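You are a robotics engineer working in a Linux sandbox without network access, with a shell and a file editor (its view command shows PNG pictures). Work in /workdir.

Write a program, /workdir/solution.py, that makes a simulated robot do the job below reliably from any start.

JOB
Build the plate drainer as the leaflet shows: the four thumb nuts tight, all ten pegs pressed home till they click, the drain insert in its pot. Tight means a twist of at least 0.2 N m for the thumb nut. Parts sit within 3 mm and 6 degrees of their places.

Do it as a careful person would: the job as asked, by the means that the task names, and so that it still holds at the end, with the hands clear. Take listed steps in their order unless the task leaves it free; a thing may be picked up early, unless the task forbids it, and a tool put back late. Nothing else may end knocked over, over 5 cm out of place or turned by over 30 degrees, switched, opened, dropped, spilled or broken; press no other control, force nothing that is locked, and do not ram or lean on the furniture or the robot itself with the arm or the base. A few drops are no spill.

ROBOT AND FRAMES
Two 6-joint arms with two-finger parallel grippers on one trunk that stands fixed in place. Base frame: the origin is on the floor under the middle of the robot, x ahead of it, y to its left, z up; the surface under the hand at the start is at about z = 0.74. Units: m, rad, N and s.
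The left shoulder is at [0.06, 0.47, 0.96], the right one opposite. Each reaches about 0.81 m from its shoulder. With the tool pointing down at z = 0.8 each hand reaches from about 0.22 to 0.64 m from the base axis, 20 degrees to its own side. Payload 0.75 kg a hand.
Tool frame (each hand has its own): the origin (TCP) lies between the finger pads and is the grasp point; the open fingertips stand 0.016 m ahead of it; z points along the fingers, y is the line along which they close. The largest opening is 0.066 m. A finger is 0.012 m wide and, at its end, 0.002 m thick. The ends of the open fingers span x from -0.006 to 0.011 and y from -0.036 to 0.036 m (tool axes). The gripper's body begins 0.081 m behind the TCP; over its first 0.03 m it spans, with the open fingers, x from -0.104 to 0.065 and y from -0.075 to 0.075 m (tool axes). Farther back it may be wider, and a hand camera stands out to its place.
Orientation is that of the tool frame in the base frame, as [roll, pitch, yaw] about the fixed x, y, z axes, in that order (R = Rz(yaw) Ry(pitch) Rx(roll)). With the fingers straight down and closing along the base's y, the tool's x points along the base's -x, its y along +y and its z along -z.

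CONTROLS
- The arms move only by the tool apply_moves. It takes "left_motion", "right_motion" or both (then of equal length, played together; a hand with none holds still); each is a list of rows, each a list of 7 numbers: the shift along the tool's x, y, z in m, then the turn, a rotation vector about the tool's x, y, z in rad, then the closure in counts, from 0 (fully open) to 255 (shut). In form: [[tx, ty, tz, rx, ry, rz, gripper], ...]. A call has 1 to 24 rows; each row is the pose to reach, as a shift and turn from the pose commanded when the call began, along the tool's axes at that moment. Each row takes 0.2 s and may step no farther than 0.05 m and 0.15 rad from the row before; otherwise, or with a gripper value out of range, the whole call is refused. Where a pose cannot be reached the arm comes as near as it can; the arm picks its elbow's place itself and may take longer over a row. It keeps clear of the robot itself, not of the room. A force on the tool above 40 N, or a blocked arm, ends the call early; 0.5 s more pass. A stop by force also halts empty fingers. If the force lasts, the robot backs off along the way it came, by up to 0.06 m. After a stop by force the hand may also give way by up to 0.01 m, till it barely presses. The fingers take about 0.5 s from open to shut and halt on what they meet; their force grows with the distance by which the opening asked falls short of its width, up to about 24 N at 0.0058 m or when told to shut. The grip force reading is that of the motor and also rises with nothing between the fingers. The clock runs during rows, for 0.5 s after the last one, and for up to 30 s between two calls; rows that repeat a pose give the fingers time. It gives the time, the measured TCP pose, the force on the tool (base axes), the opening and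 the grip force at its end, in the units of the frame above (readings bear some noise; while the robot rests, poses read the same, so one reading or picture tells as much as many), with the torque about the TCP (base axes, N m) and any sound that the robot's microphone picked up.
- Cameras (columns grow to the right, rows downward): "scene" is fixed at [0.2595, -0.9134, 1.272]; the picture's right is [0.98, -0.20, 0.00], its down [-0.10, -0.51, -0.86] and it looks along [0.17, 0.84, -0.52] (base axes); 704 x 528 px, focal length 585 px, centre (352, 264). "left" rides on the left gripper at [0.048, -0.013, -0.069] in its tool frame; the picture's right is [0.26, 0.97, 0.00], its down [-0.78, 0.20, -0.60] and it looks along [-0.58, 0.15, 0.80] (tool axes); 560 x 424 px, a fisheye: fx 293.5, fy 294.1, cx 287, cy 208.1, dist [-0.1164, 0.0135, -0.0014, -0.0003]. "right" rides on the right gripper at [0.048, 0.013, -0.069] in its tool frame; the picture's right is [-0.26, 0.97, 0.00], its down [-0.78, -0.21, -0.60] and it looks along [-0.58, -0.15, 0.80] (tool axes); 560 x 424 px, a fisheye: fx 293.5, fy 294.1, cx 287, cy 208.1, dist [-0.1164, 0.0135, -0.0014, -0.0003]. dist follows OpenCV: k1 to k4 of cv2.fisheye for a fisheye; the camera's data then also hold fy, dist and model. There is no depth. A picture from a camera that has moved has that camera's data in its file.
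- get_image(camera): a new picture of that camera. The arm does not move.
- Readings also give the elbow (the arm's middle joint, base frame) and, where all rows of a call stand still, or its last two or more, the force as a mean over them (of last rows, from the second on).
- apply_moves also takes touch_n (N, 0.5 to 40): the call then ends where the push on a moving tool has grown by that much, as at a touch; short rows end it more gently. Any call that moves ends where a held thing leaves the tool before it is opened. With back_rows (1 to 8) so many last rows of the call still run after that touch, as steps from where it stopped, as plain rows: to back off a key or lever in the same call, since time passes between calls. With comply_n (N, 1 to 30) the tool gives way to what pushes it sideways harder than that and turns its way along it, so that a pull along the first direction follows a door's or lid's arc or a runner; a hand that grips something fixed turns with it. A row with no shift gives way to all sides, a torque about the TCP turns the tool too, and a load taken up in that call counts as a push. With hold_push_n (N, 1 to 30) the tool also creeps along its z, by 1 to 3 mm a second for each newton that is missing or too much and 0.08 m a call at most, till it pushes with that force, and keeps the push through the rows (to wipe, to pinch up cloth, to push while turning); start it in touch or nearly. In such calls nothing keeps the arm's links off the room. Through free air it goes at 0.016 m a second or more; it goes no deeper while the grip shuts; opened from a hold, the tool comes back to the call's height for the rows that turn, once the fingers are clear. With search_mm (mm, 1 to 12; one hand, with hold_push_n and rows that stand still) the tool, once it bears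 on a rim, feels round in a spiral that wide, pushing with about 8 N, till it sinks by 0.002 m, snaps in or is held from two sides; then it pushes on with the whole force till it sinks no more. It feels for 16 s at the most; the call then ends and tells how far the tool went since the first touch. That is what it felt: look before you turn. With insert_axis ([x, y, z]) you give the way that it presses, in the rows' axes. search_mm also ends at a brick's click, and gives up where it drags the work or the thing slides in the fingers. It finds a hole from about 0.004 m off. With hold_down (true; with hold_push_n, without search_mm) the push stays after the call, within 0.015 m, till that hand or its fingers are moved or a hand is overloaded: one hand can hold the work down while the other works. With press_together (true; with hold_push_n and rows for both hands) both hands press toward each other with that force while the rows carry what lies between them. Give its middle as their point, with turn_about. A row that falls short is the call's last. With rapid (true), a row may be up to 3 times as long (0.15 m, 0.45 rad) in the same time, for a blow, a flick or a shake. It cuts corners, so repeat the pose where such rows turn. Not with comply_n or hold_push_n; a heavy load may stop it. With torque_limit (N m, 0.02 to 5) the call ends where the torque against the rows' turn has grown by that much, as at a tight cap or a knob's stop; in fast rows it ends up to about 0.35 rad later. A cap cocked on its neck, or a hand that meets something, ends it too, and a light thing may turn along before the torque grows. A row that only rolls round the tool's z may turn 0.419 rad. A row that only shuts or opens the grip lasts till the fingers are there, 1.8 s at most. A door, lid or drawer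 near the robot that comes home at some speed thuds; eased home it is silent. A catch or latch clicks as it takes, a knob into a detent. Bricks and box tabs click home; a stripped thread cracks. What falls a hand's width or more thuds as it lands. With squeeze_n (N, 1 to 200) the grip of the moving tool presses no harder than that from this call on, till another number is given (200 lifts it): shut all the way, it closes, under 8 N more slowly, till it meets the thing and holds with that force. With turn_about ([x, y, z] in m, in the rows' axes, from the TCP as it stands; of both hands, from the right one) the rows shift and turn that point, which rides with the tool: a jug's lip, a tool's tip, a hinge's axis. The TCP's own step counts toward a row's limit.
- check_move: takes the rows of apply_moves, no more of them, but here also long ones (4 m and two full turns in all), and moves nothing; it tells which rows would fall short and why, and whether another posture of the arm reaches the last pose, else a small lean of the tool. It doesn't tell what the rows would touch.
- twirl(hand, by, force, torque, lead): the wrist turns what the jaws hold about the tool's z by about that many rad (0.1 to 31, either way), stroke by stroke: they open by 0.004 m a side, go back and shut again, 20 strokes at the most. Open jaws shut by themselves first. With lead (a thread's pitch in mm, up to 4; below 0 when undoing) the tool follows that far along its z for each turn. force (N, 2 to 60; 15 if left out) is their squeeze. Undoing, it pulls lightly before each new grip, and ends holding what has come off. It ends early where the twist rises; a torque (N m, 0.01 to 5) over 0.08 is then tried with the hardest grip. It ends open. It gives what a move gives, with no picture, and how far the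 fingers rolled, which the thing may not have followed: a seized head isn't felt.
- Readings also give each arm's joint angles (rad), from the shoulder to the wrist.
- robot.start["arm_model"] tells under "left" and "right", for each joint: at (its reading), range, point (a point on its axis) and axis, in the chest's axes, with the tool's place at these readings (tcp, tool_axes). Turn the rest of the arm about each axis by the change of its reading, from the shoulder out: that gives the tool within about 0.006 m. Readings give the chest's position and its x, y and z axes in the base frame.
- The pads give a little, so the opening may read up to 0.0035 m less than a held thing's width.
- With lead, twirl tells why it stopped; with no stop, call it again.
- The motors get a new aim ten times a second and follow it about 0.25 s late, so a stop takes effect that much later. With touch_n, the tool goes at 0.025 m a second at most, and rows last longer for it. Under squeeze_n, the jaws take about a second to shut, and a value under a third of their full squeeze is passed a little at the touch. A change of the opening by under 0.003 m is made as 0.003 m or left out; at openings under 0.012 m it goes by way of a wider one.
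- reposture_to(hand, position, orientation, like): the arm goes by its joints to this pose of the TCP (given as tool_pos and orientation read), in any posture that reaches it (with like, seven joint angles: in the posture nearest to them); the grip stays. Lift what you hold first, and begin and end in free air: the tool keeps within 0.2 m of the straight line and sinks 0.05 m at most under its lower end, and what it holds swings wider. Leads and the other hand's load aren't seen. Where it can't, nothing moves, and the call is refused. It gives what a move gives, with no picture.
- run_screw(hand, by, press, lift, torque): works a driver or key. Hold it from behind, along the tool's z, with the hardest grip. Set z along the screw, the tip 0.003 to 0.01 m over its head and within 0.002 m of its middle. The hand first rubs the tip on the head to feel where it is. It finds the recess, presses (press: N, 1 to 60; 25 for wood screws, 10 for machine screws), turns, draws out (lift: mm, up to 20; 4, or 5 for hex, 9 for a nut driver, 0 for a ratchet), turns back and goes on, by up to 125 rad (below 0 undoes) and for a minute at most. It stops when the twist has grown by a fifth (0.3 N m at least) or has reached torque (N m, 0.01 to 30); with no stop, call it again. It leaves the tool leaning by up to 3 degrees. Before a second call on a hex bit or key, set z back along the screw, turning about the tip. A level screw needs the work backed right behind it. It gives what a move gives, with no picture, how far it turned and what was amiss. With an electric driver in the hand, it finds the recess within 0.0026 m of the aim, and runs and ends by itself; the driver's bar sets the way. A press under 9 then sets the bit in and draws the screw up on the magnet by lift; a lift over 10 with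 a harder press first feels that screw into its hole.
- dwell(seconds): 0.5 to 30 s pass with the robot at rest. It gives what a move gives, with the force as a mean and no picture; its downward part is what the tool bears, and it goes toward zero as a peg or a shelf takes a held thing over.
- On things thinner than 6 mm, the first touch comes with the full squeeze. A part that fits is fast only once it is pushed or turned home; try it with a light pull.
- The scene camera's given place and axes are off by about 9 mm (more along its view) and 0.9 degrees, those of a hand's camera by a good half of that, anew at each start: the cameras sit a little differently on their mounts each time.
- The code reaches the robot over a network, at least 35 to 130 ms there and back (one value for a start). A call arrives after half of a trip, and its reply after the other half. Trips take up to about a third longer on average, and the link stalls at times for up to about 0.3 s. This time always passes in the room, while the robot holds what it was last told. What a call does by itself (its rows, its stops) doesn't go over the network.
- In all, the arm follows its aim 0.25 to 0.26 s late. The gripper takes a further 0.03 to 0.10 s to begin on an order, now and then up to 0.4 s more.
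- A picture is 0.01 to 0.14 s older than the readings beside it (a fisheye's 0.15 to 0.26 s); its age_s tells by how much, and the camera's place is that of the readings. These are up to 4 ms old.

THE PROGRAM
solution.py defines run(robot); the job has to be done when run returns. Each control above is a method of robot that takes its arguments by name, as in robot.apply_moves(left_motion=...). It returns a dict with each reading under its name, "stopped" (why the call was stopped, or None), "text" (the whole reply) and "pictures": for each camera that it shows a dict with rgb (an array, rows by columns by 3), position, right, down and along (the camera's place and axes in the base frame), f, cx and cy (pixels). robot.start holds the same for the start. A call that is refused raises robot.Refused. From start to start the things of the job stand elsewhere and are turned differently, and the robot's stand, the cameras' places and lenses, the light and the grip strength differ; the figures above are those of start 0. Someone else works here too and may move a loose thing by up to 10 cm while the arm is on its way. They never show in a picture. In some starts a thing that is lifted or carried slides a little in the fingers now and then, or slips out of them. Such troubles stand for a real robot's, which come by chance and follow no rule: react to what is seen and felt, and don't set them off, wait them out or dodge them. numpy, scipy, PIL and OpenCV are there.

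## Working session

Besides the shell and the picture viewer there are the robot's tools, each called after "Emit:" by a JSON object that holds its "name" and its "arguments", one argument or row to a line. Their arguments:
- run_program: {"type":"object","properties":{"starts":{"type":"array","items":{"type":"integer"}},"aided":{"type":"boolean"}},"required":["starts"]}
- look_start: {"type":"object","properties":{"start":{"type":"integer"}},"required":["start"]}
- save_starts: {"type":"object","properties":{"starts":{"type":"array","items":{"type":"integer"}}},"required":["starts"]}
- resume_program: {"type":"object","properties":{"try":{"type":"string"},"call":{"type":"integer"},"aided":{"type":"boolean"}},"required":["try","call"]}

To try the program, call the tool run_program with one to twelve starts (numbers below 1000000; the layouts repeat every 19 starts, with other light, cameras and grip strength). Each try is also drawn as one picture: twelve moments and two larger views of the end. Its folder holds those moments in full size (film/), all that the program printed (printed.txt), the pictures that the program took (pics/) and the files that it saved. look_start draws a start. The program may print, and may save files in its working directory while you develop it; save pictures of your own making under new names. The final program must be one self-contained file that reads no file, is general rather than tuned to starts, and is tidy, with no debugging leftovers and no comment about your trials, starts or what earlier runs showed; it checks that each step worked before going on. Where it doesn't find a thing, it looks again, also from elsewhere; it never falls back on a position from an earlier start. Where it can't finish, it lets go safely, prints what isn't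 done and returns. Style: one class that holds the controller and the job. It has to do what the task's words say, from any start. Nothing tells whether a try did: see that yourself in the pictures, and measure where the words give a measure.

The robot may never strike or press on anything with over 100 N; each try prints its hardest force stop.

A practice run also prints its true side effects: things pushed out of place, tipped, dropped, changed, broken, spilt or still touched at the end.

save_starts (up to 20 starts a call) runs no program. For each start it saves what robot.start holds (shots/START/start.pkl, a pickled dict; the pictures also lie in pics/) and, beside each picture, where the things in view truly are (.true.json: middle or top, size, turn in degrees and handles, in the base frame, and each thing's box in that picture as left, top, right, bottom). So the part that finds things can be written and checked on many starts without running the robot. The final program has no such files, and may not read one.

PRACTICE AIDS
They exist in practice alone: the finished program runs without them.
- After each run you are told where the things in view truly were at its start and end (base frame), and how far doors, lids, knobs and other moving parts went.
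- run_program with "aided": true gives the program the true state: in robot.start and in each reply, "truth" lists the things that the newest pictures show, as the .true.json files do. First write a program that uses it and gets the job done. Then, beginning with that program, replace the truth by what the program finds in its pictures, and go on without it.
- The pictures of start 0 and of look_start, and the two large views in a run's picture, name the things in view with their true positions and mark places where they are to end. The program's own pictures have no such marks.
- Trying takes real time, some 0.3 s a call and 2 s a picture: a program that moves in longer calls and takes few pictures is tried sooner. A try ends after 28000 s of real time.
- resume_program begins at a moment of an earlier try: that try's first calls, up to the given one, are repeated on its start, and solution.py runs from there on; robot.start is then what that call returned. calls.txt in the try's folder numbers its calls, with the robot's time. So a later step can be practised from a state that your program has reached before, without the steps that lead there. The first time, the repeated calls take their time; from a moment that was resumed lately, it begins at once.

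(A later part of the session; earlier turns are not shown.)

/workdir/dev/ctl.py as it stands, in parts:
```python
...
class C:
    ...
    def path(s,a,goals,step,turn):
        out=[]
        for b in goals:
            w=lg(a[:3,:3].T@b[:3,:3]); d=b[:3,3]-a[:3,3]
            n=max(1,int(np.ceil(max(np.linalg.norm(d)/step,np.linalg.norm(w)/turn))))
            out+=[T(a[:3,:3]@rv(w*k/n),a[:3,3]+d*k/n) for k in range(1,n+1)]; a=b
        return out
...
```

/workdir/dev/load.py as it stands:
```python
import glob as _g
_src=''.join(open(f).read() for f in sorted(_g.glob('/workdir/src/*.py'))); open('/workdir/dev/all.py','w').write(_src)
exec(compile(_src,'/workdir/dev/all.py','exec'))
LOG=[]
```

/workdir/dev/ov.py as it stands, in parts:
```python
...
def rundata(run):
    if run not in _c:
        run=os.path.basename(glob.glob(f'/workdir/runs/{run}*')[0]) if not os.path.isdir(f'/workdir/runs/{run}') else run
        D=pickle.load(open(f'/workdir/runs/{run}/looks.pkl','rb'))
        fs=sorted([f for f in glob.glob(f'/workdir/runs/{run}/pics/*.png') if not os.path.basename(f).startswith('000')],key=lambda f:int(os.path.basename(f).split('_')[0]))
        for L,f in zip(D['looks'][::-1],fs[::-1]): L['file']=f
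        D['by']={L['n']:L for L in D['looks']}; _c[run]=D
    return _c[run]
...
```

```bash
cd /workdir && cat src/g_fit.py; cat dev/harness.py; cat build.py; cat dev/lg; cat dev/ed.py
```

```text
    # ------------------------------------------------------------ starting parts on their seats

    def aim(self, seat, view):
        """A seat's pose as a view has it, from the thing that receives the new part."""
        base = self.sight_base(view)
        if base is None:
            return None
        goal = base @ seat.pose
        hosts = [thing for thing in self.of_kind({"peg": "rail", "insert": "pot"}.get(seat.kind)) if thing.seat]
        host = min(hosts, key=lambda thing: size(thing.pose[:3, 3] - goal[:3, 3]), default=None)
        cover_up(view, [thing for thing in self.things if thing is not host and thing.kind in HOLDS])
        if host:
            guess = base @ host.seat.pose
            result = fit(SHAPES[host.kind], guess, [view], [0.001, 0.001, 0.0007, 0.01, 0.005, 0.005], (8, 4))
        elif seat.kind == "nut":
            guess = goal
            result = fit(SHAPES["stud"], guess, [view], [0.001, 0.001, 0.0001, 0.001, 0.001, 0.001], (7, 4))
        else:
            return goal
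        return result.pose @ inverse(guess) @ goal if result.score > 0.4 and result.count > 4 else goal

    def tool_for(self, arm, goal, near):
        """The tool pose, nearest to a given one, that puts the held part at a goal."""
        kind, part = arm.held.kind, near @ arm.in_hand
        if kind == "nut":
            axes = rot(np.cross(near[:3, 2], -UP)) @ near[:3, :3]
            return frame(goal[:3, 3] - axes @ arm.in_hand[:3, 3], axes)
        if kind in ROUND:
            axes = Rotation.align_vectors([goal[:3, 2]], [part[:3, 2]])[0].as_matrix() @ part[:3, :3]
            return frame(goal[:3, 3], axes) @ inverse(arm.in_hand)
        return goal @ spin(z=np.pi * (goal[:3, 0] @ part[:3, 0] < 0)) @ inverse(arm.in_hand)

    def aside(self, seat):
        """The shift toward the base's middle from which a bar does not hide its studs."""
        across = seat.pose[:3, 1] * np.sign(seat.pose[:3, 1] @ seat.pose[:3, 3])
        return frame(-0.035 * (seat.kind not in ROUND) * self.base.pose[:3, :3] @ across)

    @staticmethod
    def approach(arm, tool, height):
        """A way to a height over a tool pose that always ends with the joints turning the same way."""
        beside = frame(0.002 * unit(np.cross(UP, tool[:3, 3] - arm.root[:3, 3])))
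        over = raised(tool, height + 0.005)
        return [raised(arm.pose, max(over[2, 3] - arm.pose[2, 3], 0)), beside @ over, raised(tool, height)]

    def line_up(self, arm, seat, tool):
        """Brings the held part over its seat. Gives the tool pose that would seat it, as seen from there."""
        height = seat.depth + (0.006 if seat.kind == "peg" else 0.011)
        for _ in range(4):
            self.move(arm, self.approach(arm, self.aside(seat) @ tool, height), free=True)
            if not self.holding(arm):
                return None
            view = self.look(arm)
            goal = self.aim(seat, view) if self.sight_held(arm, view) else None
            if goal is None:
                return None
            tool, earlier = self.tool_for(arm, goal, tool), tool
            miss = gap(earlier, tool)
            if strain(arm, tool[None])[0] == np.inf:
                return None
            if size(miss[:2]) < 0.005 and size(miss[3:]) < 0.07:
                break
        if seat.kind not in ROUND:
            self.move(arm, self.approach(arm, tool, height), free=True)
        return tool

    def enter(self, arm, seat, tool, offsets):
        """Tries the held part on its seat at some offsets. Tells whether it found its way in."""
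        outward = unit((tool[:3, 3] - arm.root[:3, 3]) * [1, 1, 0])
        for out, across in offsets:
            mouth = frame(out * outward + across * np.cross(UP, outward)) @ raised(tool, seat.depth)
            self.move(arm, self.approach(arm, mouth, 0.002) + [raised(mouth, -0.004)], step=0.0035)
            if arm.pose[2, 3] < mouth[2, 3] - (0.001 if seat.kind == "nut" else 0.002):
                return True
        return False

    def wiggle(self, arm):
        """Circles the held part in a small spiral, by the wrist alone."""
        angles = np.arange(1, 13) * 2 * np.pi / 5.6
        radii = np.linspace(0.001, 0.003, 12) / size(arm.in_hand[:3, 3] + UP * HAND)
        centre = arm.command
        self.send([(arm, [centre @ shift(z=-HAND) @ spin(r * np.cos(a), r * np.sin(a)) @ shift(z=HAND)
                          for r, a in zip(radii, angles)] + [centre])])

    def sink(self, arm, tool):
        """Slides a part that has found its way in down to a tool pose. Tells whether it got there."""
        for _ in range(3 + int((arm.pose[2, 3] - tool[2, 3]) / 0.012)):
            height = max(tool[2, 3] - 0.002, arm.pose[2, 3] - 0.014)
            self.move(arm, [frame((*arm.pose[:2, 3], height), tool[:3, :3])], step=0.005)
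            if arm.pose[2, 3] > height + 0.0045:
                self.wiggle(arm)
            if arm.pose[2, 3] < tool[2, 3] + 0.0025:
                return True
        return False

    def fit_in(self, arm, seat, ends):
        """Brings the held part to its seat, starts it there and lets it go."""
        thing, kind = arm.held, seat.kind
        goal = self.base.pose @ seat.pose
        tools = goal @ TURNINGS[kind] @ inverse(arm.in_hand)
        cost, index = cheapest(arm, tools, arm.hold.width + 0.002, self.land(thing))
        tool = self.tool_for(arm, goal, tools[index])
        if cost < np.inf:
            self.travel(arm, self.aside(seat) @ raised(tool, seat.depth + 0.024))
        for offsets in PECKS * int(cost < np.inf):
            tool = self.line_up(arm, seat, tool)
            if tool is None:
                break
            self.heard = ""
            if self.enter(arm, seat, tool, offsets):
                if kind == "nut":
                    self.stroke(arm, 0.41)
                    arm.held, thing.pose = None, raised(self.base.pose @ seat.pose, 0.005)
                    return
                if self.sink(arm, raised(tool, 0.007 * (kind == "peg"))) or kind == "peg":
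                    thing.pose = raised(self.base.pose @ seat.pose, arm.pose[2, 3] - tool[2, 3])
                    return self.let_go(arm, arm.hold.width + 0.012)
            self.move(arm, [raised(arm.pose, tool[2, 3] + seat.depth + 0.015 - arm.pose[2, 3])], step=0.006)
        if self.holding(arm):
            self.set_aside(arm, ends)

    def fetch(self, seat, stuck):
        """Takes the handiest loose part of its kind to a seat, or else to a place where it is handier."""
        kind, land = seat.kind, self.land()
        loose = sorted(stuck or [thing for thing in self.of_kind(kind) if not thing.seat],
                       key=lambda thing: size(thing.pose[:2, 3] - self.base.pose[:2, 3]))
        if not loose:
            return self.search(kind, self.base.pose[:3, 3])
        ends = endings(self.arms, kind, self.base.pose @ seat.pose, land)
        options = [(way, thing) for thing in loose[:4]
                   for way in ways(self.arms, kind, thing.pose, land, lambda arm: ends[arm.name], True)[:1]]
        if not options:
            return self.restage(min(loose, key=lambda thing: lean(thing.pose)), ends)
        way, thing = min(options, key=lambda option: option[0].cost)
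        if self.pick(thing, way):
            self.fit_in(way.arm, seat, ends)

    # ------------------------------------------------------------ making parts fast

    def standing(self, arm, thing, seat):
        """Looks how high over its seat a part stands. If it is not there, it is looked for."""
        view = self.look(arm)
        goal = self.aim(seat, view)
        if goal is not None:
            cover_up(view, [other for other in self.things if other is not thing and other.kind in HOLDS])
            tilt = 0.005 if seat.kind == "nut" else 0.02
            best = max((fit(SHAPES[seat.kind], raised(goal, height), [view], [0.001, 0.001, 0.002, tilt, tilt, 0.01])
                        for height in np.arange(0, seat.depth, 0.004)), key=lambda result: result.score)
            if best.score > 0.38 and size(best.pose[:2, 3] - goal[:2, 3]) < 0.004:
                thing.pose = best.pose
                return best.pose[2, 3] - goal[2, 3]
        self.move(arm, [raised(arm.pose, 0.03)])
        return self.find_again(thing)

    def hand_over(self, thing, opening):
        """The arm that is over a part, or is brought there."""
        place = thing.pose[:3, 3]
        arm = min(self.arms, key=lambda arm: size(arm.pose[:2, 3] - place[:2]))
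        if size(arm.pose[:2, 3] - place[:2]) > 0.04:
            arm = min(self.arms, key=lambda arm: size(arm.root[:2, 3] - place[:2]))
            arm.opening = opening
            top = carry(thing.pose, SKINS[thing.kind])[:, 2].max()
            self.travel(arm, frame((*place[:2], top + 0.04), pointing(heading(place - arm.root[:3, 3]))))
        return arm

    def roll(self, arm, angle, step=0.41, lead=0.0, **options):
        count = int(abs(angle) / step) + 1
        return self.play([(arm, np.outer(np.arange(1, count + 1) / count, [0, 0, lead * angle, 0, 0, angle]))],
                         **options)

    def stroke(self, arm, step):
        """Turns the nut in the fingers as far as the wrist goes. Tells whether it became tight."""
        for _ in range(10):
            room = ROLL_LIMIT - arm.joints[5]
            if room < 0.1 or arm.width < 0.021:
                break
            free = self.roll(arm, min(room, 20 * step), step, THREAD / (2 * np.pi), torque_limit=0.14)
            if (not free or arm.twist > 0.16) and self.tighten(arm):
                return True
        if arm.width < 0.021:
            self.move(arm, [raised(arm.pose, 0.025)])
        return False

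    def tighten(self, arm):
        """Turns on in small steps while the nut resists, bearing down so that the base stays put."""
        twists = []
        while len(twists) < 14 and arm.joints[5] < ROLL_LIMIT + 0.05 and arm.width > 0.021:
            self.move(arm, [arm.pose @ spin(z=0.085)], push=5)
            twists.append(arm.twist)
            if len(twists) > 1 and max(twists[-2:]) < 0.12:
                break
            if sum(twist > 0.3 for twist in twists) > 1 or sum(twist > 0.26 for twist in twists) > 5:
                return True
        return False

    def screw(self, nut, seat):
        """Runs a nut down its stud, with a fresh look and grip for each stroke, till it is tight."""
        arm = self.hand_over(nut, 0.046)
        for _ in range(16):
            self.grip(arm, 0.046)
            self.roll(arm, -ROLL_LIMIT - arm.joints[5])
            left = self.standing(arm, nut, seat)
            if left is None:
                return False
            axes = rot(np.cross(arm.pose[:3, 2], -UP)) @ arm.pose[:3, :3]
            tool = frame(nut.pose[:3, 3] + UP * max(0.007, 0.0105 - left), axes) @ shift(-0.002, -0.0012)
            self.settle(arm, tool, 0.0015)
            self.grip(arm, 0)
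            if self.stroke(arm, 0.41 if left > 0.002 else 0.15):
                self.let_go(arm, 0.04)
                left = self.standing(arm, nut, seat)
                return left is not None and left < 0.0025
        self.let_go(arm, 0.04)
        return False

    def pressing(self, peg):
        """The arm and the tool pose with which shut fingertips touch the top of a peg's cap."""
        dome, land, options = carry(peg.pose, [0, 0, 0.0365]), self.land(peg), []
        for arm in self.arms:
            outward = heading(dome - arm.root[:3, 3])
            turns_and_tilts = np.array(list(product((0, 0.5, -0.5, 1.5, -1.5), (0, 0.1, 0.2, 0.3))))
            tools = np.array([frame(dome, pointing(outward + turn, tilt, outward)) @ shift(-0.004, 0, -0.0218)
                              for turn, tilt in turns_and_tilts])
            cost, index = cheapest(arm, tools, 0.004, land, np.abs(turns_and_tilts) @ (0.2, 4))
            options.append((cost + 2 * (size(arm.pose[:2, 3] - dome[:2]) > 0.06), arm, tools[index]))
        return min(options, key=lambda option: option[0])[1:]

    def press(self, peg, seat):
        """Pushes a peg down by its cap, ever harder, till it clicks."""
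        for attempt in range(3):
            arm, tool = self.pressing(peg)
            arm.opening = 0.036
            self.travel(arm, raised(tool, 0.022))
            left = self.standing(arm, peg, seat)
            if left is None:
                return False
            if left < 0.003 and (attempt or self.clicked()):
                return True
            tool = frame(carry(peg.pose, [0, 0, 0.0365]), tool[:3, :3]) @ shift(-0.004, 0, -0.0218)
            self.grip(arm, 0)
            self.move(arm, self.approach(arm, tool, 0.005), free=True)
            for push in (3, 9, 14, 19, 24, 29):
                height = min(arm.pose[2, 3] - 0.002, tool[2, 3] - left + 0.003)
                self.move(arm, [frame((*tool[:2, 3], height), tool[:3, :3])], step=0.004, push=push, wait=2)
                if self.clicked() or arm.pose[2, 3] < tool[2, 3] - left - 0.006:
                    break
            self.move(arm, [raised(arm.pose, 0.02)])
            peg.pose = self.base.pose @ seat.pose
        return False

    def clicked(self):
        return "snap" in self.heard or "click" in self.heard

    def check(self, thing, seat):
        """Sees that a part which only has to lie in its place does so."""
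        left = self.standing(self.hand_over(thing, 0.05), thing, seat)
        return left is not None and left < 0.003

    def install(self, seat):
        """Fills one seat."""
        make_fast = {"nut": self.screw, "peg": self.press}.get(seat.kind, self.check)
        failures = 0
        for _ in range(14):
            goal = self.base.pose @ seat.pose
            started = [thing for thing in self.of_kind(seat.kind)
                       if size(thing.pose[:2, 3] - goal[:2, 3]) < 0.005 and lean(thing.pose) < 0.1]
            if not started or failures == 2:
                self.fetch(seat, started)
                failures = 0
            elif make_fast(started[0], seat):
                started[0].pose, started[0].seat = self.base.pose @ seat.pose, seat
                return
            else:
                failures += 1
        raise LookupError(f"the {seat.name} could not be fitted")

    def prepare(self):
        views = self.survey()
        self.calibrate(views)
        self.read(self.robot.dwell(seconds=0.5))
        self.take_stock(views)

    def run(self):
        try:
            self.prepare()
            self.bring_base()
            while self.open_seats:
                self.install(self.open_seats[0])
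                self.open_seats.pop(0)
        except (LookupError, self.robot.Refused) as trouble:
            print(f"Stopped: {trouble}. Not done:", ", ".join(seat.name for seat in self.open_seats))
        for arm in self.arms:
            self.park(arm)


def run(robot):
    DrainerJob(robot).run()


# ======== development harness (not part of the final file)
import os, pickle, zlib, time, traceback
LOG = []
np.set_printoptions(precision=4, suppress=True, linewidth=220)
OUT = open("log.txt", "w", buffering=1)
S = Record(n=0, t=0.0, depth=0, looks=[], truth=None, job=None, calls=[], t0=time.time())
def say(*a): OUT.write("  " * S.depth + " ".join(map(str, a)) + "\n")
def mm(v): return "(" + ",".join("%.1f" % (1000 * x) for x in v) + ")"
def brief(a):
    if isinstance(a, Record):
        if hasattr(a, "side"): return a.name
        if hasattr(a, "depth"): return a.name
        if hasattr(a, "kind"): return "%s@%s l%d" % (a.kind, mm(a.pose[:3, 3]), np.degrees(lean(a.pose)))
        if hasattr(a, "grip"): return "%s a%.2f r%.1f o%.0f c%.1f" % (a.arm.name, a.grip.family[1], a.grip.family[0], a.grip.opening * 1000, a.cost)
        return "."
    if isinstance(a, np.ndarray): return mm(a[:3, 3]) + "l%d" % np.degrees(lean(a)) if a.shape == (4, 4) else str(a) if a.size < 7 else "."
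    if isinstance(a, (list, dict, tuple)): return "."
    if isinstance(a, float): return "%.4g" % a
    return str(a)
class Proxy:
    def __init__(s, robot): s._r = robot; s.start = robot.start; s.Refused = robot.Refused
    def __getattr__(s, name):
        def call(**kw):
            try: r = getattr(s._r, name)(**kw)
            except s.Refused as e:
                say("REFUSED", name, e); raise
            S.n += 1
            if "truth" in r: S.truth = r["truth"]
            if "time_s" in r and name != "get_image":
                S.t = r["time_s"]; hs = [h for h in ("left", "right") if h + "_motion" in kw or kw.get("hand") == h]
                o = "#%d %.1f %s" % (S.n, S.t, name[:3])
                for h in hs:
                    arm = S.job.arms[h == "right"]; P = frame(r[h + "_tool_pos"], Rotation.from_euler("xyz", r[h + "_orientation"]).as_matrix())
                    q, st = backward(inverse(arm.shoulder) @ P); T = arm.root @ forward(q[0] + arm.offsets)[0]
                    o += " %s%s %s s%.3f q5=%.2f F%s Tz%.2f w%.1f" % (h[0].upper(), len(kw.get(h + "_motion", [])), mm(T[:3, 3]), st[0], q[0][5], np.round(r[h + "_wrist_force"]).astype(int).tolist(), np.dot(r[h + "_ft_torque"], P[:3, 2]), 1000 * r[h + "_grip_width"])
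                if r.get("stopped"): o += " STOP " + str(r["stopped"])[:150]
                if "short by" in r["text"]: o += " SHORT " + r["text"][max(r["text"].find("short by") - 40, 0):][:160].replace("\n", " ")
                if r.get("heard"): o += " HEARD " + str(r["heard"])
                say(o); S.calls.append((S.n, name, kw, {k: v for k, v in r.items() if k not in ("pictures", "truth")}))
            return r
        return call
_fit = fit
def fit(parts, pose, views, *a, **k):
    r = _fit(parts, pose, views, *a, **k)
    if S.looks and len(views) == 1 and views[0].rgb is S.rgb:
        kind = next((k for k, v in SHAPES.items() if v is parts), None)
        S.looks[-1]["fits"].append(dict(kind=kind, guess=pose, pose=r.pose, score=r.score, count=r.count, camera=views[0].camera, scores=r.scores))
    return r
S.rgb = None
def dump():
    pickle.dump(dict(looks=S.looks, calls=S.calls), open("looks.pkl", "wb"))
class Dev(DrainerJob):
    def picture(s, arm):
        v = DrainerJob.picture(s, arm); S.rgb = v.rgb
        S.looks.append(dict(n=S.n, arm=arm.name, lens=v.lens, given=v.given, reading=v.reading, width=v.width, truth=S.truth, fits=[]))
        return v
    def look(s, arm):
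        v = DrainerJob.look(s, arm)
        S.looks[-1].update(camera=v.camera, mount=arm.mount, pose=arm.pose, held=arm.held and (arm.held.kind, arm.in_hand), things=[(t.kind, t.pose, t.seat and t.seat.name, t is arm.held) for t in s.things])
        say("look #%d" % S.n); return v
    def checkpoint(s):
        os.makedirs("ck", exist_ok=True)
        open("ck/%d.pkl" % S.n, "wb").write(zlib.compress(pickle.dumps({k: v for k, v in vars(s).items() if k != "robot" and not callable(v)}), 1)); dump()
        say("CHECKPOINT", S.n, "t %.0f wall %.0f" % (S.t, time.time() - S.t0))
def traced(name, short):
    inner = getattr(Dev, name)
    def outer(s, *a, **k):
        head = name + " " + " ".join(x for x in map(brief, a) if x != ".")
        if name in ("install", "bring_base") or (name in CFG.get("ck", ())): s.checkpoint()
        if name == "install" and (CFG.get("stop") and CFG["stop"] in a[0].name): raise LookupError("dev stop")
        if name == "install" and any(x in a[0].name for x in CFG.get("skip", ())): return
        if not short: say(">", head)
        f0 = len(S.looks[-1]["fits"]) if S.looks else 0; l0 = len(S.looks)
        S.depth += 1
        try: r = inner(s, *a, **k)
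        finally: S.depth -= 1
        if short:
            fits = S.looks[-1]["fits"][f0:] if len(S.looks) == l0 and l0 else []
            best = max(fits, key=lambda f: f["score"], default=None)
            say("-", head, "=", brief(r), "" if not best else "[%d fits s%.2f n%d d%s r%s]" % (len(fits), best["score"], best["count"], mm(gap(fits[0]["guess"], best["pose"])[:3]), mm(gap(fits[0]["guess"], best["pose"])[3:])))
        else: say("<", name, brief(r))
        return r
    setattr(Dev, name, outer)
for n in "bring_base install pick put_down restage set_aside drag find_base fit_in enter sink screw tighten press check line_up find_again search let_go prepare wiggle travel".split():
    if hasattr(Dev, n): traced(n, False)
for n in "sight_base sight_loose sight_held aim holding standing".split():
    if hasattr(Dev, n): traced(n, True)
def run(robot):
    p = Proxy(robot)
    if CFG.get("resume"):
        job = Dev.__new__(Dev); vars(job).update(pickle.loads(zlib.decompress(open(CFG["resume"], "rb").read()))); job.robot = p
        S.n = int(os.path.basename(CFG["resume"])[:-4]); job.prepare = lambda: None
        if len(job.open_seats) < len(seats()) or CFG.get("nodrag"): job.bring_base = lambda: None
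    else: job = Dev(p)
    S.job = job
    try:
        if CFG.get("script"): exec(open(CFG["script"]).read(), {**globals(), "job": job})
        else: job.run()
    except Exception:
        say(traceback.format_exc()); print(traceback.format_exc()[-700:])
    dump(); print("calls %d sim %.0f wall %.0f" % (S.n, S.t, time.time() - S.t0))
import sys,glob
src=''.join(open(f).read() for f in sorted(glob.glob('/workdir/src/*.py')))
if sys.argv[1:]!=['final']:
    cfg=eval('dict(%s)'%','.join(sys.argv[1:]))
    src+='\n\nCFG = %r\n'%cfg+open('/workdir/dev/harness.py').read()
compile(src,'solution.py','exec'); open('/workdir/solution.py','w').write(src); print(len(src.splitlines()),'lines')
#!/bin/bash
# lg RUN FROMPATTERN [lines] : compact log
awk -v p="$2" '$0~p{f=1} f' /workdir/runs/$1/log.txt | grep -v -e '^ *<' -e '- holding.*True' -e '> travel' -e '> let_go' -e '> wiggle' -e '^ *look #' -e '- aim' | sed 's/^ *//; s/ app / /; s/ q5=/ q/; s/, /,/g' | cut -c1-${4:-150} | head -${3:-60}
import glob
def rep(old,new,count=1):
    fs=[f for f in glob.glob('/workdir/src/*.py') if old in open(f).read()]
    assert len(fs)==1,('files',fs,old[:80]); s=open(fs[0]).read(); assert s.count(old)==count,(s.count(old),old[:80]); open(fs[0],'w').write(s.replace(old,new))
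def between(start,end,new):
    """replace from `start` up to (not including) `end`"""
    fs=[f for f in glob.glob('/workdir/src/*.py') if start in open(f).read()]
    assert len(fs)==1,('files',fs,start[:80]); s=open(fs[0]).read(); assert s.count(start)==1,start; i=s.index(start); j=s.index(end,i+len(start)) if end else len(s); open(fs[0],'w').write(s[:i]+new+s[j:])
```

```bash
cd /workdir && ls runs | tail -5; dev/lg 029_start19 'CHECKPOINT 387' 140 170
```

```text
025_start19
026_start19
027_start19
028_start19
029_start19
CHECKPOINT 387 t 626 wall 563
> install pot
> pick pot@(308.2,-385.5,785.8) l17 right a-0.26 r0.0 o66 c2.0
#388 630.5 R20 (297.1,-385.2,865.7) s0.263 q-2.69 F[6,4,-2] Tz-0.03 w66.0
#389 631.9 R4 (297.3,-385.4,857.4) s0.259 q-2.69 F[1,0,5] Tz0.04 w66.0
- sight_loose pot@(308.2,-385.5,785.8) l17 = True [1 fits s0.83 n215 d(0.9,-0.6,0.7) r(7.7,2.8,-0.9)]
#391 633.3 R3 (298.8,-384.7,844.8) s0.256 q-2.70 F[0,1,4] Tz0.00 w66.0
#392 634.3 R2 (298.3,-385.9,844.3) s0.256 q-2.71 F[-1,0,1] Tz-0.03 w66.0
#393 635.3 R2 (297.5,-384.8,844.2) s0.256 q-2.70 F[2,1,2] Tz0.02 w66.0
#394 636.7 R4 (297.9,-385.6,815.9) s0.249 q-2.68 F[2,1,5] Tz-0.00 w66.0
#395 638.0 R1 (297.6,-384.7,816.3) s0.249 q-2.66 F[-2,-2,1] Tz0.09 w55.0
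#396 639.6 R5 (297.2,-384.1,842.5) s0.257 q-2.68 F[0,0,-7] Tz0.01 w55.0
> fit_in right pot
#397 642.3 R20 (330.2,-337.8,932.7) s0.333 q-2.14 F[0,2,1] Tz0.04 w0.0 STOP stopped in row 7 (right hand): the held thing left the tool; the commanded pose is now the mea
> line_up right pot (373.7,-146.2,817.9)l14
#398 646.9 R20 (368.7,-170.1,862.1) s0.396 q-0.55 F[-5,-5,1] Tz-0.09 w0.0
#399 648.5 R5 (374.9,-146.6,843.0) s0.407 q-0.28 F[-2,-2,4] Tz-0.00 w0.0
#400 649.4 R1 (376.3,-146.0,844.4) s0.408 q-0.28 F[-2,0,-2] Tz-0.01 w29.9
> find_again pot@(374.2,-148.3,811.1) l0
> search pot [ 0.3742 -0.1483  0.8111]
#401 650.2 rep R0 (376.2,-145.3,844.7) s0.408 q-0.28 F[1,2,0] Tz0.01 w29.9
#402 654.8 R20 (373.4,-148.0,898.6) s0.431 q1.54 F[1,-1,-5] Tz0.01 w66.0
#404 659.2 R18 (375.6,-148.0,901.0) s0.432 q0.05 F[1,0,-5] Tz0.01 w66.0
#406 663.5 R18 (373.2,-148.1,899.9) s0.432 q-1.46 F[3,4,1] Tz0.01 w66.0
#408 669.2 R20 (376.1,-150.9,899.9) s0.431 q0.79 F[0,1,0] Tz-0.09 w66.0
#409 671.9 R10 (376.6,-151.0,900.3) s0.431 q1.55 F[0,-1,-2] Tz0.00 w66.0
#411 676.2 R18 (375.2,-149.5,899.2) s0.432 q0.04 F[-3,-4,1] Tz-0.01 w66.0
#413 680.5 R18 (375.8,-150.0,899.6) s0.432 q-1.45 F[2,2,-3] Tz-0.05 w66.0
#415 686.6 R20 (492.7,-146.5,900.3) s0.519 q0.70 F[-10,-7,-1] Tz-0.05 w66.0
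#416 689.4 R11 (535.0,-158.8,897.1) s0.546 q1.54 F[-11,-7,-2] Tz-0.06 w66.0
#418 693.8 R18 (535.5,-156.8,900.8) s0.547 q0.04 F[-4,-3,-1] Tz0.04 w66.0
#420 698.1 R18 (536.4,-156.5,900.8) s0.547 q-1.45 F[2,1,0] Tz0.03 w66.0
- holding right = False 
- holding right = False 
> pick pot@(302.2,-353.3,786.2) l10 right a0.00 r0.0 o66 c1.7
#422 703.8 R20 (304.7,-351.1,858.7) s0.269 q0.81 F[1,0,4] Tz0.07 w66.0
#423 705.0 R3 (303.3,-351.6,856.7) s0.267 q0.82 F[1,1,4] Tz0.02 w66.0
- sight_loose pot@(302.2,-353.3,786.2) l10 = False [1 fits s0.33 n232 d(-1.1,0.3,1.2) r(38.9,-52.2,5.8)]
> find_again pot@(302.2,-353.3,786.2) l10
> search pot [ 0.3022 -0.3533  0.7862]
#425 708.8 R15 (302.9,-353.0,900.2) s0.266 q1.54 F[6,4,0] Tz-0.04 w66.0
#427 713.1 R18 (302.3,-353.4,900.8) s0.266 q0.04 F[4,3,-1] Tz0.06 w66.0
#429 717.4 R18 (301.9,-353.0,900.4) s0.266 q-1.46 F[-1,0,2] Tz-0.01 w66.0
> pick pot@(302.3,-353.8,784.3) l14 right a-0.26 r0.0 o66 c1.9
#431 721.6 R16 (291.2,-353.2,855.5) s0.276 q-2.65 F[1,0,5] Tz0.01 w66.0
- sight_loose pot@(302.3,-353.8,784.3) l14 = True [1 fits s0.82 n221 d(0.8,-1.2,1.4) r(-12.4,13.2,-3.0)]
#433 722.9 R3 (292.2,-355.6,843.8) s0.276 q-2.63 F[-3,-3,2] Tz0.03 w66.0
#434 724.3 R4 (292.5,-354.3,814.2) s0.269 q-2.64 F[0,1,4] Tz-0.03 w66.0
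#435 725.6 R1 (292.7,-354.1,814.1) s0.269 q-2.64 F[1,1,-1] Tz0.00 w55.0
#436 727.2 R5 (292.5,-353.5,839.2) s0.275 q-2.64 F[1,-1,-8] Tz-0.02 w55.0
> fit_in right pot
#437 731.9 R20 (374.2,-160.1,849.8) s0.404 q-0.42 F[-6,-5,2] Tz-0.08 w54.7
#438 733.5 R5 (376.4,-145.2,850.8) s0.413 q-0.28 F[-6,-6,0] Tz0.01 w54.7
> line_up right pot (374.5,-144.9,815.9)l14
#439 734.9 R4 (374.5,-145.2,837.9) s0.408 q-0.28 F[1,2,2] Tz-0.01 w54.7
- sight_held right = True [1 fits s0.65 n239 d(-0.8,0.6,0.9) r(-0.4,-3.7,1.5)]
- sight_base  = (374.2,-22.0,740.6)l0 [1 fits s0.75 n201 d(-0.7,-0.6,0.6) r(-0.6,-0.8,-0.2)]
> enter right pot (373.8,-146.5,817.3)l14 [[ 0.     0.   ]
[-0.001  0.   ]
[ 0.     0.   ]]
#441 737.0 R7 (374.2,-146.3,823.2) s0.406 q-0.28 F[1,2,4] Tz0.06 w54.7
> sink right (373.8,-146.5,817.3)l14
#442 738.2 R3 (373.6,-146.4,817.4) s0.405 q-0.29 F[-3,-3,8] Tz-0.03 w54.7
#443 739.0 R1 (372.2,-147.9,815.6) s0.405 q-0.29 F[-2,-1,-2] Tz-0.04 w65.8
#444 740.8 R6 (371.2,-152.8,860.1) s0.410 q-0.28 F[-1,0,-5] Tz0.06 w65.8
> check pot@(371.9,-148.4,786.1) l0 pot
- sight_base  = (374.9,-21.8,741.0)l0 [1 fits s0.78 n193 d(0.6,0.2,1.0) r(-0.1,-0.4,0.5)]
- standing right pot@(371.9,-148.4,786.1) l0 pot = 0.0001407 
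CHECKPOINT 445 t 741 wall 730
> install insert
> pick insert@(350.1,-294.0,801.1) l0 right a0.00 r0.0 o33 c0.0
#446 743.8 R11 (355.0,-293.1,891.9) s0.369 q0.07 F[7,5,-2] Tz0.05 w65.8
- sight_loose insert@(350.1,-294.0,801.1) l0 = True [1 fits s0.52 n114 d(-0.1,0.5,0.0) r(-2.4,-9.4,-1.8)]
#448 745.1 R3 (353.4,-292.1,881.0) s0.363 q0.07 F[3,0,4] Tz-0.01 w32.7
#449 746.5 R4 (353.6,-292.2,850.9) s0.354 q0.08 F[2,1,4] Tz0.03 w32.7
#450 747.8 R1 (353.6,-292.0,851.0) s0.354 q0.08 F[-2,0,0] Tz-0.00 w14.5
#451 749.4 R5 (353.6,-292.0,875.7) s0.361 q0.07 F[-2,0,-7] Tz-0.01 w14.5
> fit_in right insert
#452 752.5 R12 (375.8,-145.4,947.3) s0.491 q0.08 F[-8,-8,-3] Tz-0.03 w14.5
> line_up right insert (375.6,-145.5,848.8)l0
#453 753.9 R4 (378.2,-144.2,936.7) s0.489 q0.08 F[1,2,4] Tz-0.03 w14.5
- sight_held right = True [9 fits s0.51 n137 d(1.2,0.6,-0.3) r(-3.7,-7.2,0.3)]
- sight_base  = (374.9,-21.7,740.5)l0 [1 fits s0.78 n163 d(0.0,0.1,0.5) r(-0.5,-0.3,1.6)]
> enter right insert (376.7,-144.7,849.1)l0 [[ 0.     0.   ]
[-0.001  0.   ]
[ 0.     0.   ]]
#455 756.3 R8 (378.3,-145.8,921.8) s0.484 q0.08 F[1,2,4] Tz0.03 w14.5
> sink right (376.7,-144.7,849.1)l0
#456 757.7 R4 (378.0,-145.6,907.6) s0.480 q0.08 F[2,2,4] Tz-0.01 w14.5
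#457 759.1 R4 (377.7,-145.7,893.3) s0.475 q0.08 F[2,2,4] Tz-0.01 w14.5
#458 760.5 R4 (376.6,-146.5,878.4) s0.469 q0.08 F[2,2,3] Tz-0.03 w14.5
#459 761.9 R4 (376.3,-146.6,863.3) s0.465 q0.08 F[2,3,3] Tz0.01 w14.5
#460 763.3 R4 (375.9,-146.1,851.0) s0.462 q0.08 F[1,3,8] Tz0.09 w14.5
#461 764.1 R1 (375.8,-146.2,849.3) s0.462 q0.08 F[0,1,-1] Tz0.00 w27.4
#462 765.9 R6 (375.8,-145.9,894.0) s0.473 q0.07 F[0,-1,-6] Tz-0.06 w27.4
> check insert@(372.9,-148.2,800.9) l0 insert
- sight_base  = (374.8,-21.7,740.8)l0 [1 fits s0.84 n182 d(-0.1,0.0,0.8) r(-0.9,-0.6,-0.2)]
- standing right insert@(372.9,-148.2,800.9) l0 insert = -0.000433 
#464 767.1 rep L0 (290.0,421.4,1021.7) s0.351 q-0.18 F[1,0,-2] Tz-0.03 w66.0
#465 769.1 L7 (289.4,420.4,1020.0) s0.352 q-0.19 F[-1,0,2] Tz-0.00 w66.0
#466 772.7 R15 (290.5,-420.5,1020.6) s0.350 q0.27 F[7,2,2] Tz-0.02 w27.4
```

```bash
cd /workdir && grep -n "look #268" -B25 -A30 runs/029_start19/log.txt | cut -c1-200; cat dev/ov.py
```

```text
99-    > line_up right peg 3 of the far row (422.7,19.0,844.3)l29
100-      #261 406.4 app R5 (422.7,17.7,861.7) s0.516 q5=-0.12 F[1, 3, 4] Tz-0.04 w10.8
101-      - holding right = True 
102-      look #262
103-      - sight_held right = True [1 fits s0.74 n96 d(-0.3,0.3,0.0) r(3.7,8.5,-1.1)]
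104-        - sight_base  = (375.2,-19.4,740.6)l0 [1 fits s0.78 n99 d(-0.8,-0.0,0.6) r(1.4,-1.0,2.1)]
105-      - aim peg 3 of the far row = (420.8,16.5,809.6)l0 [2 fits s0.78 n99 d(-0.8,-0.0,0.6) r(1.4,-1.0,2.1)]
106-    < line_up (421.6,17.1,844.8)l30
107-    > enter right peg 3 of the far row (421.6,17.1,844.8)l30 [[ 0.     0.   ]
108- [-0.001  0.   ]
109- [ 0.     0.   ]]
110-      #263 408.7 app R8 (421.2,18.2,855.0) s0.510 q5=-0.14 F[2, 5, 6] Tz-0.02 w10.8
111-    < enter True
112-    > sink right (421.6,17.1,851.8)l30
113-      #264 409.9 app R3 (422.6,20.7,854.1) s0.512 q5=-0.13 F[-7, -10, 5] Tz0.07 w10.8
114-    < sink True
115-    > let_go right 0.0236
116-      #265 411.2 app R1 (422.3,20.5,852.1) s0.512 q5=-0.13 F[1, 1, -1] Tz-0.01 w23.7
117-      #266 413.0 app R6 (418.4,12.9,890.9) s0.511 q5=-0.11 F[0, -1, -5] Tz0.05 w23.7
118-    < let_go None
119-  < fit_in None
120-  > press peg@(421.0,17.7,818.2) l0 peg 3 of the far row
121-    > travel right (419.4,15.6,898.8)l17
122-      #267 415.4 app R9 (418.9,15.6,897.7) s0.561 q5=0.05 F[-7, -11, -1] Tz-0.01 w35.7
123-    < travel True
124:      look #268
125-        - sight_base  = (375.4,-20.5,740.6)l0 [1 fits s0.78 n110 d(0.2,-1.1,0.6) r(1.0,0.2,0.2)]
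126-      - aim peg 3 of the far row = (420.9,16.6,809.7)l0 [2 fits s0.78 n110 d(0.2,-1.1,0.6) r(1.0,0.2,0.2)]
127-      #269 417.1 app R5 (418.2,14.4,924.7) s0.568 q5=0.05 F[-1, -2, -5] Tz-0.03 w35.7
128-      > find_again peg@(421.1,16.7,818.2) l0
129-        > search peg [0.4211 0.0167 0.8182]
130-          > travel left (414.3,25.3,900.0)l11
131-            #270 421.6 app R19 (288.6,-419.4,1021.6) s0.349 q5=0.27 F[-2, 0, 1] Tz0.00 w35.7
132-            #271 426.2 app L20 (419.4,49.2,923.0) s0.542 q5=1.44 F[-7, 9, -1] Tz-0.02 w66.0
133-            #272 427.8 app L5 (411.6,25.9,897.9) s0.546 q5=1.54 F[-1, 0, 2] Tz0.02 w66.0
134-          < travel True
135-          look #273
136-          > travel left (414.3,25.3,900.0)l11
137-            #274 432.1 app L18 (414.8,25.2,898.5) s0.548 q5=0.03 F[-6, 7, -1] Tz0.01 w66.0
138-          < travel True
139-          look #275
140-          > travel left (414.3,25.3,900.0)l11
141-            #276 436.5 app L18 (412.3,24.9,897.8) s0.547 q5=-1.47 F[7, -8, -2] Tz0.04 w66.0
142-          < travel True
143-          look #277
144-        < search None
145-      < find_again None
146-    - standing right peg@(421.0,17.7,818.2) l0 peg 3 of the far row = None 
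147-  < press False
148-  > pick peg@(471.4,-278.7,793.2) l0 right a-0.52 r0.0 o30 c1.2
149-    > travel right (469.7,-277.7,870.8)l29
150-      #278 441.1 app L18 (292.9,421.0,1020.1) s0.353 q5=-0.18 F[7, 0, 2] Tz0.00 w66.0
151-      #279 445.7 app R20 (453.3,-297.9,916.1) s0.503 q5=-1.97 F[-11, -4, -1] Tz0.02 w49.7
152-      #280 447.7 app R7 (468.6,-277.1,870.5) s0.521 q5=-2.35 F[2, 0, 3] Tz0.03 w49.7
153-    < travel True
154-    look #281
"""./py dev/ov.py RUN n n n ... : overlays of the fits made in these looks -> v/s.png"""
import sys,glob,os,pickle
sys.path.insert(0,'/workdir/dev')
exec(open('/workdir/dev/load.py').read())
from sheet import sheet
np.set_printoptions(precision=2,suppress=True,linewidth=200)
_c={}
def rundata(run):
    if run not in _c:
        run=os.path.basename(glob.glob(f'/workdir/runs/{run}*')[0]) if not os.path.isdir(f'/workdir/runs/{run}') else run
        D=pickle.load(open(f'/workdir/runs/{run}/looks.pkl','rb'))
        fs=sorted([f for f in glob.glob(f'/workdir/runs/{run}/pics/*.png') if not os.path.basename(f).startswith('000')],key=lambda f:int(os.path.basename(f).split('_')[0]))
        for L,f in zip(D['looks'][::-1],fs[::-1]): L['file']=f
        D['by']={L['n']:L for L in D['looks']}; _c[run]=D
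    return _c[run]
def view_of(L):
    rgb=cv2.GaussianBlur(cv2.imread(L['file'])[...,::-1].astype(np.float32),(0,0),.7); lens=L['lens']
    rows,columns=np.indices(rgb.shape[:2]); inside=np.hypot(columns-lens['cx'],rows-lens['cy'])<.945*lens['f']
    blank=np.where(np.pad(inside[2:-2,2:-2],2),-9,9).astype(np.float32); v=Record(lens=lens,rgb=rgb,blank=blank,width=L['width'],given=L['given'],reading=L['reading'])
    if 'camera' in L:
        v.camera=L['camera']; v.hand=blank.copy()
        for p in finger_shape(v.width): paint(v.hand,lens,inverse(L['mount']),p,9,3)
        v.cover=v.hand; v.things=[Record(kind=k,pose=p,seat=s,held=h) for k,p,s,h in L['things']]
    return v
def canvas(v,z=2,g=.7): return cv2.resize((255*(v.rgb/255)**g).astype(np.uint8),None,fx=z,fy=z,interpolation=cv2.INTER_CUBIC)
def drawfit(v,parts,pose,im,z=2):
    for s,sl,w,idx,pl in edge_profiles(v,parts,pose,4):
        o,c=best_edges(s,np.zeros(len(s)),1.5); m=c*np.exp(-.5*(o/1.2)**2)
        for u,k in zip(pl[:,4],m):
            x,y=np.round((u+.5)*z-.5).astype(int); im[max(y,0):y+2,max(x,0):x+2]=(0,255,0) if k>.5 else (255,255,0) if k>.2 else (255,0,0)
    return im
def overlay(L,z=2):
    v=view_of(L); im=canvas(v,z); best={}
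    for f in L['fits']:
        if f['kind'] and (f['kind'] not in best or f['score']>best[f['kind']]['score'] or True) :
            key=(f['kind'],f['camera'] is L.get('mount') or np.allclose(f['camera'],L.get('mount',0)))
            if key not in best or f['score']>best[key]['score']: best[key]=f
    for (kind,own),f in best.items():
        w=Record(**vars(v)); w.camera=f['camera']
        if not own: cover_up(w,[t for t in v.things if t.kind!='board' and not (t.kind==kind and size(t.pose[:3,3]-f['guess'][:3,3])<.012)])
        drawfit(w,SHAPES[kind],f['pose'],im,z)
    cv2.putText(im,'#%d '%L['n']+' '.join('%s %.2f'%(k[0],f['score']) for k,f in best.items()),(4,14*z),0,.45*z,(255,255,0),z//2+1)
    return im
if __name__=='__main__':
    import argparse; a=argparse.ArgumentParser(); a.add_argument('items',nargs='*'); a.add_argument('-c',type=int,default=2); a.add_argument('-s',type=float,default=.7); a.add_argument('-z',type=int,default=2); a.add_argument('--crop',type=lambda s:tuple(map(int,s.split(','))))
    a=a.parse_args(); ims=[]
    for it in a.items:
        if it.isdigit() and '_' not in it: 
            im=overlay(D['by'][int(it)],a.z)
            if a.crop: x0,y0,x1,y1=[c*a.z for c in a.crop]; im=im[y0:y1,x0:x1]
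            ims.append(im)
        else: D=rundata(it)
    sheet(ims,'/workdir/v/s.png',a.c,a.s)
```

```bash
cd /workdir && ls runs/029_start19 runs/029_start19/film | head -50; ./py dev/ov.py 029_start19 268 273 247 -c 2 -s .7 2>&1 | tail -3; ./py - <<'E'
import sys; sys.path.insert(0,'dev')
from ov import *
D=rundata('029_start19')
for f in D['by'][268]['fits']: print(f['kind'],round(f['score'],2),f['count'],f['guess'][:3,3]*1000,f['pose'][:3,3]*1000,f['scores'])
for c in D['calls']:
    if c[0]==397: print(c[3]['text'])
E
```

```text
runs/029_start19:
calls.txt
ck
film
film.png
log.txt
looks.pkl
pics
printed.txt
solution.py

runs/029_start19/film:
00_330s.png
01_347s.png
02_388s.png
03_409s.png
04_458s.png
05_483s.png
06_539s.png
07_569s.png
08_634s.png
09_669s.png
10_744s.png
11_773s.png
    im=overlay(D['by'][int(it)],a.z)
               ~~~~~~~^^^^^^^^^
KeyError: 247
base 0.78 110 [375.24 -19.39 740.  ] [375.42 -20.46 740.59] [0.94 0.   0.   0.   0.   0.2  0.21 0.   0.   0.   0.   0.   0.  ]
rail 0.72 158 [421.13  16.14 771.62] [420.88  16.03 771.7 ] [0.73 0.53 0.   0.   0.   0.   0.76 0.   0.74 0.78]
peg 0.1 59 [420.91  16.55 809.7 ] [420.8   16.46 809.37] [0.04 0.29]
peg 0.09 63 [420.91  16.55 813.7 ] [420.94  16.61 813.84] [0.   0.31]
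peg 0.11 71 [420.91  16.55 817.7 ] [421.07  16.54 817.9 ] [0.   0.35]
peg 0.11 74 [420.91  16.55 821.7 ] [420.83  16.41 821.39] [0.   0.35]
time_s: 642.3
left_tool_pos: [0.2927, 0.4185, 1.0221]
left_orientation: [-3.122, 0.017, 3.117]
left_wrist_force: [0.7, 0.9, -0.4]
left_ft_torque: [-0.03, -0.04, -0.01]
left_grip_width: 0.066
left_grasp_force: 0.0
left_joint angles: [0.204, -0.405, 0.0, 2.101, 0.016, 1.426, 0.176]
left_elbow: [-0.0019, 0.4831, 1.2589]
right_tool_pos: [0.3354, -0.3375, 0.9331]
right_orientation: [-3.089, -0.101, -0.489]
right_wrist_force: [0.1, 1.6, 0.9]
right_ft_torque: [0.01, -0.02, -0.04]
right_grip_width: 0.0
right_grasp_force: 19.4
right_joint angles: [0.483, -0.141, 0.0, 2.175, -0.065, 1.007, -2.142]
right_elbow: [0.0751, -0.4619, 1.265]
right joints allow a turn about the tool's z of: [5.061, -0.873]
chest position: [0.0001, -0.0001, 0.9599]
chest axes: [[1.0, 0.0, 0.0], [0.0, 1.0, 0.0], [0.0, 0.0, 1.0]]
stopped in row 7 (right hand): the held thing left the tool; the commanded pose is now the measured one
```

```bash
cd /workdir && ./py dev/ov.py 029_start19 262 268 273 275 -c 2 -s .7 2>&1 | tail -3
```

```text
(no output)
```

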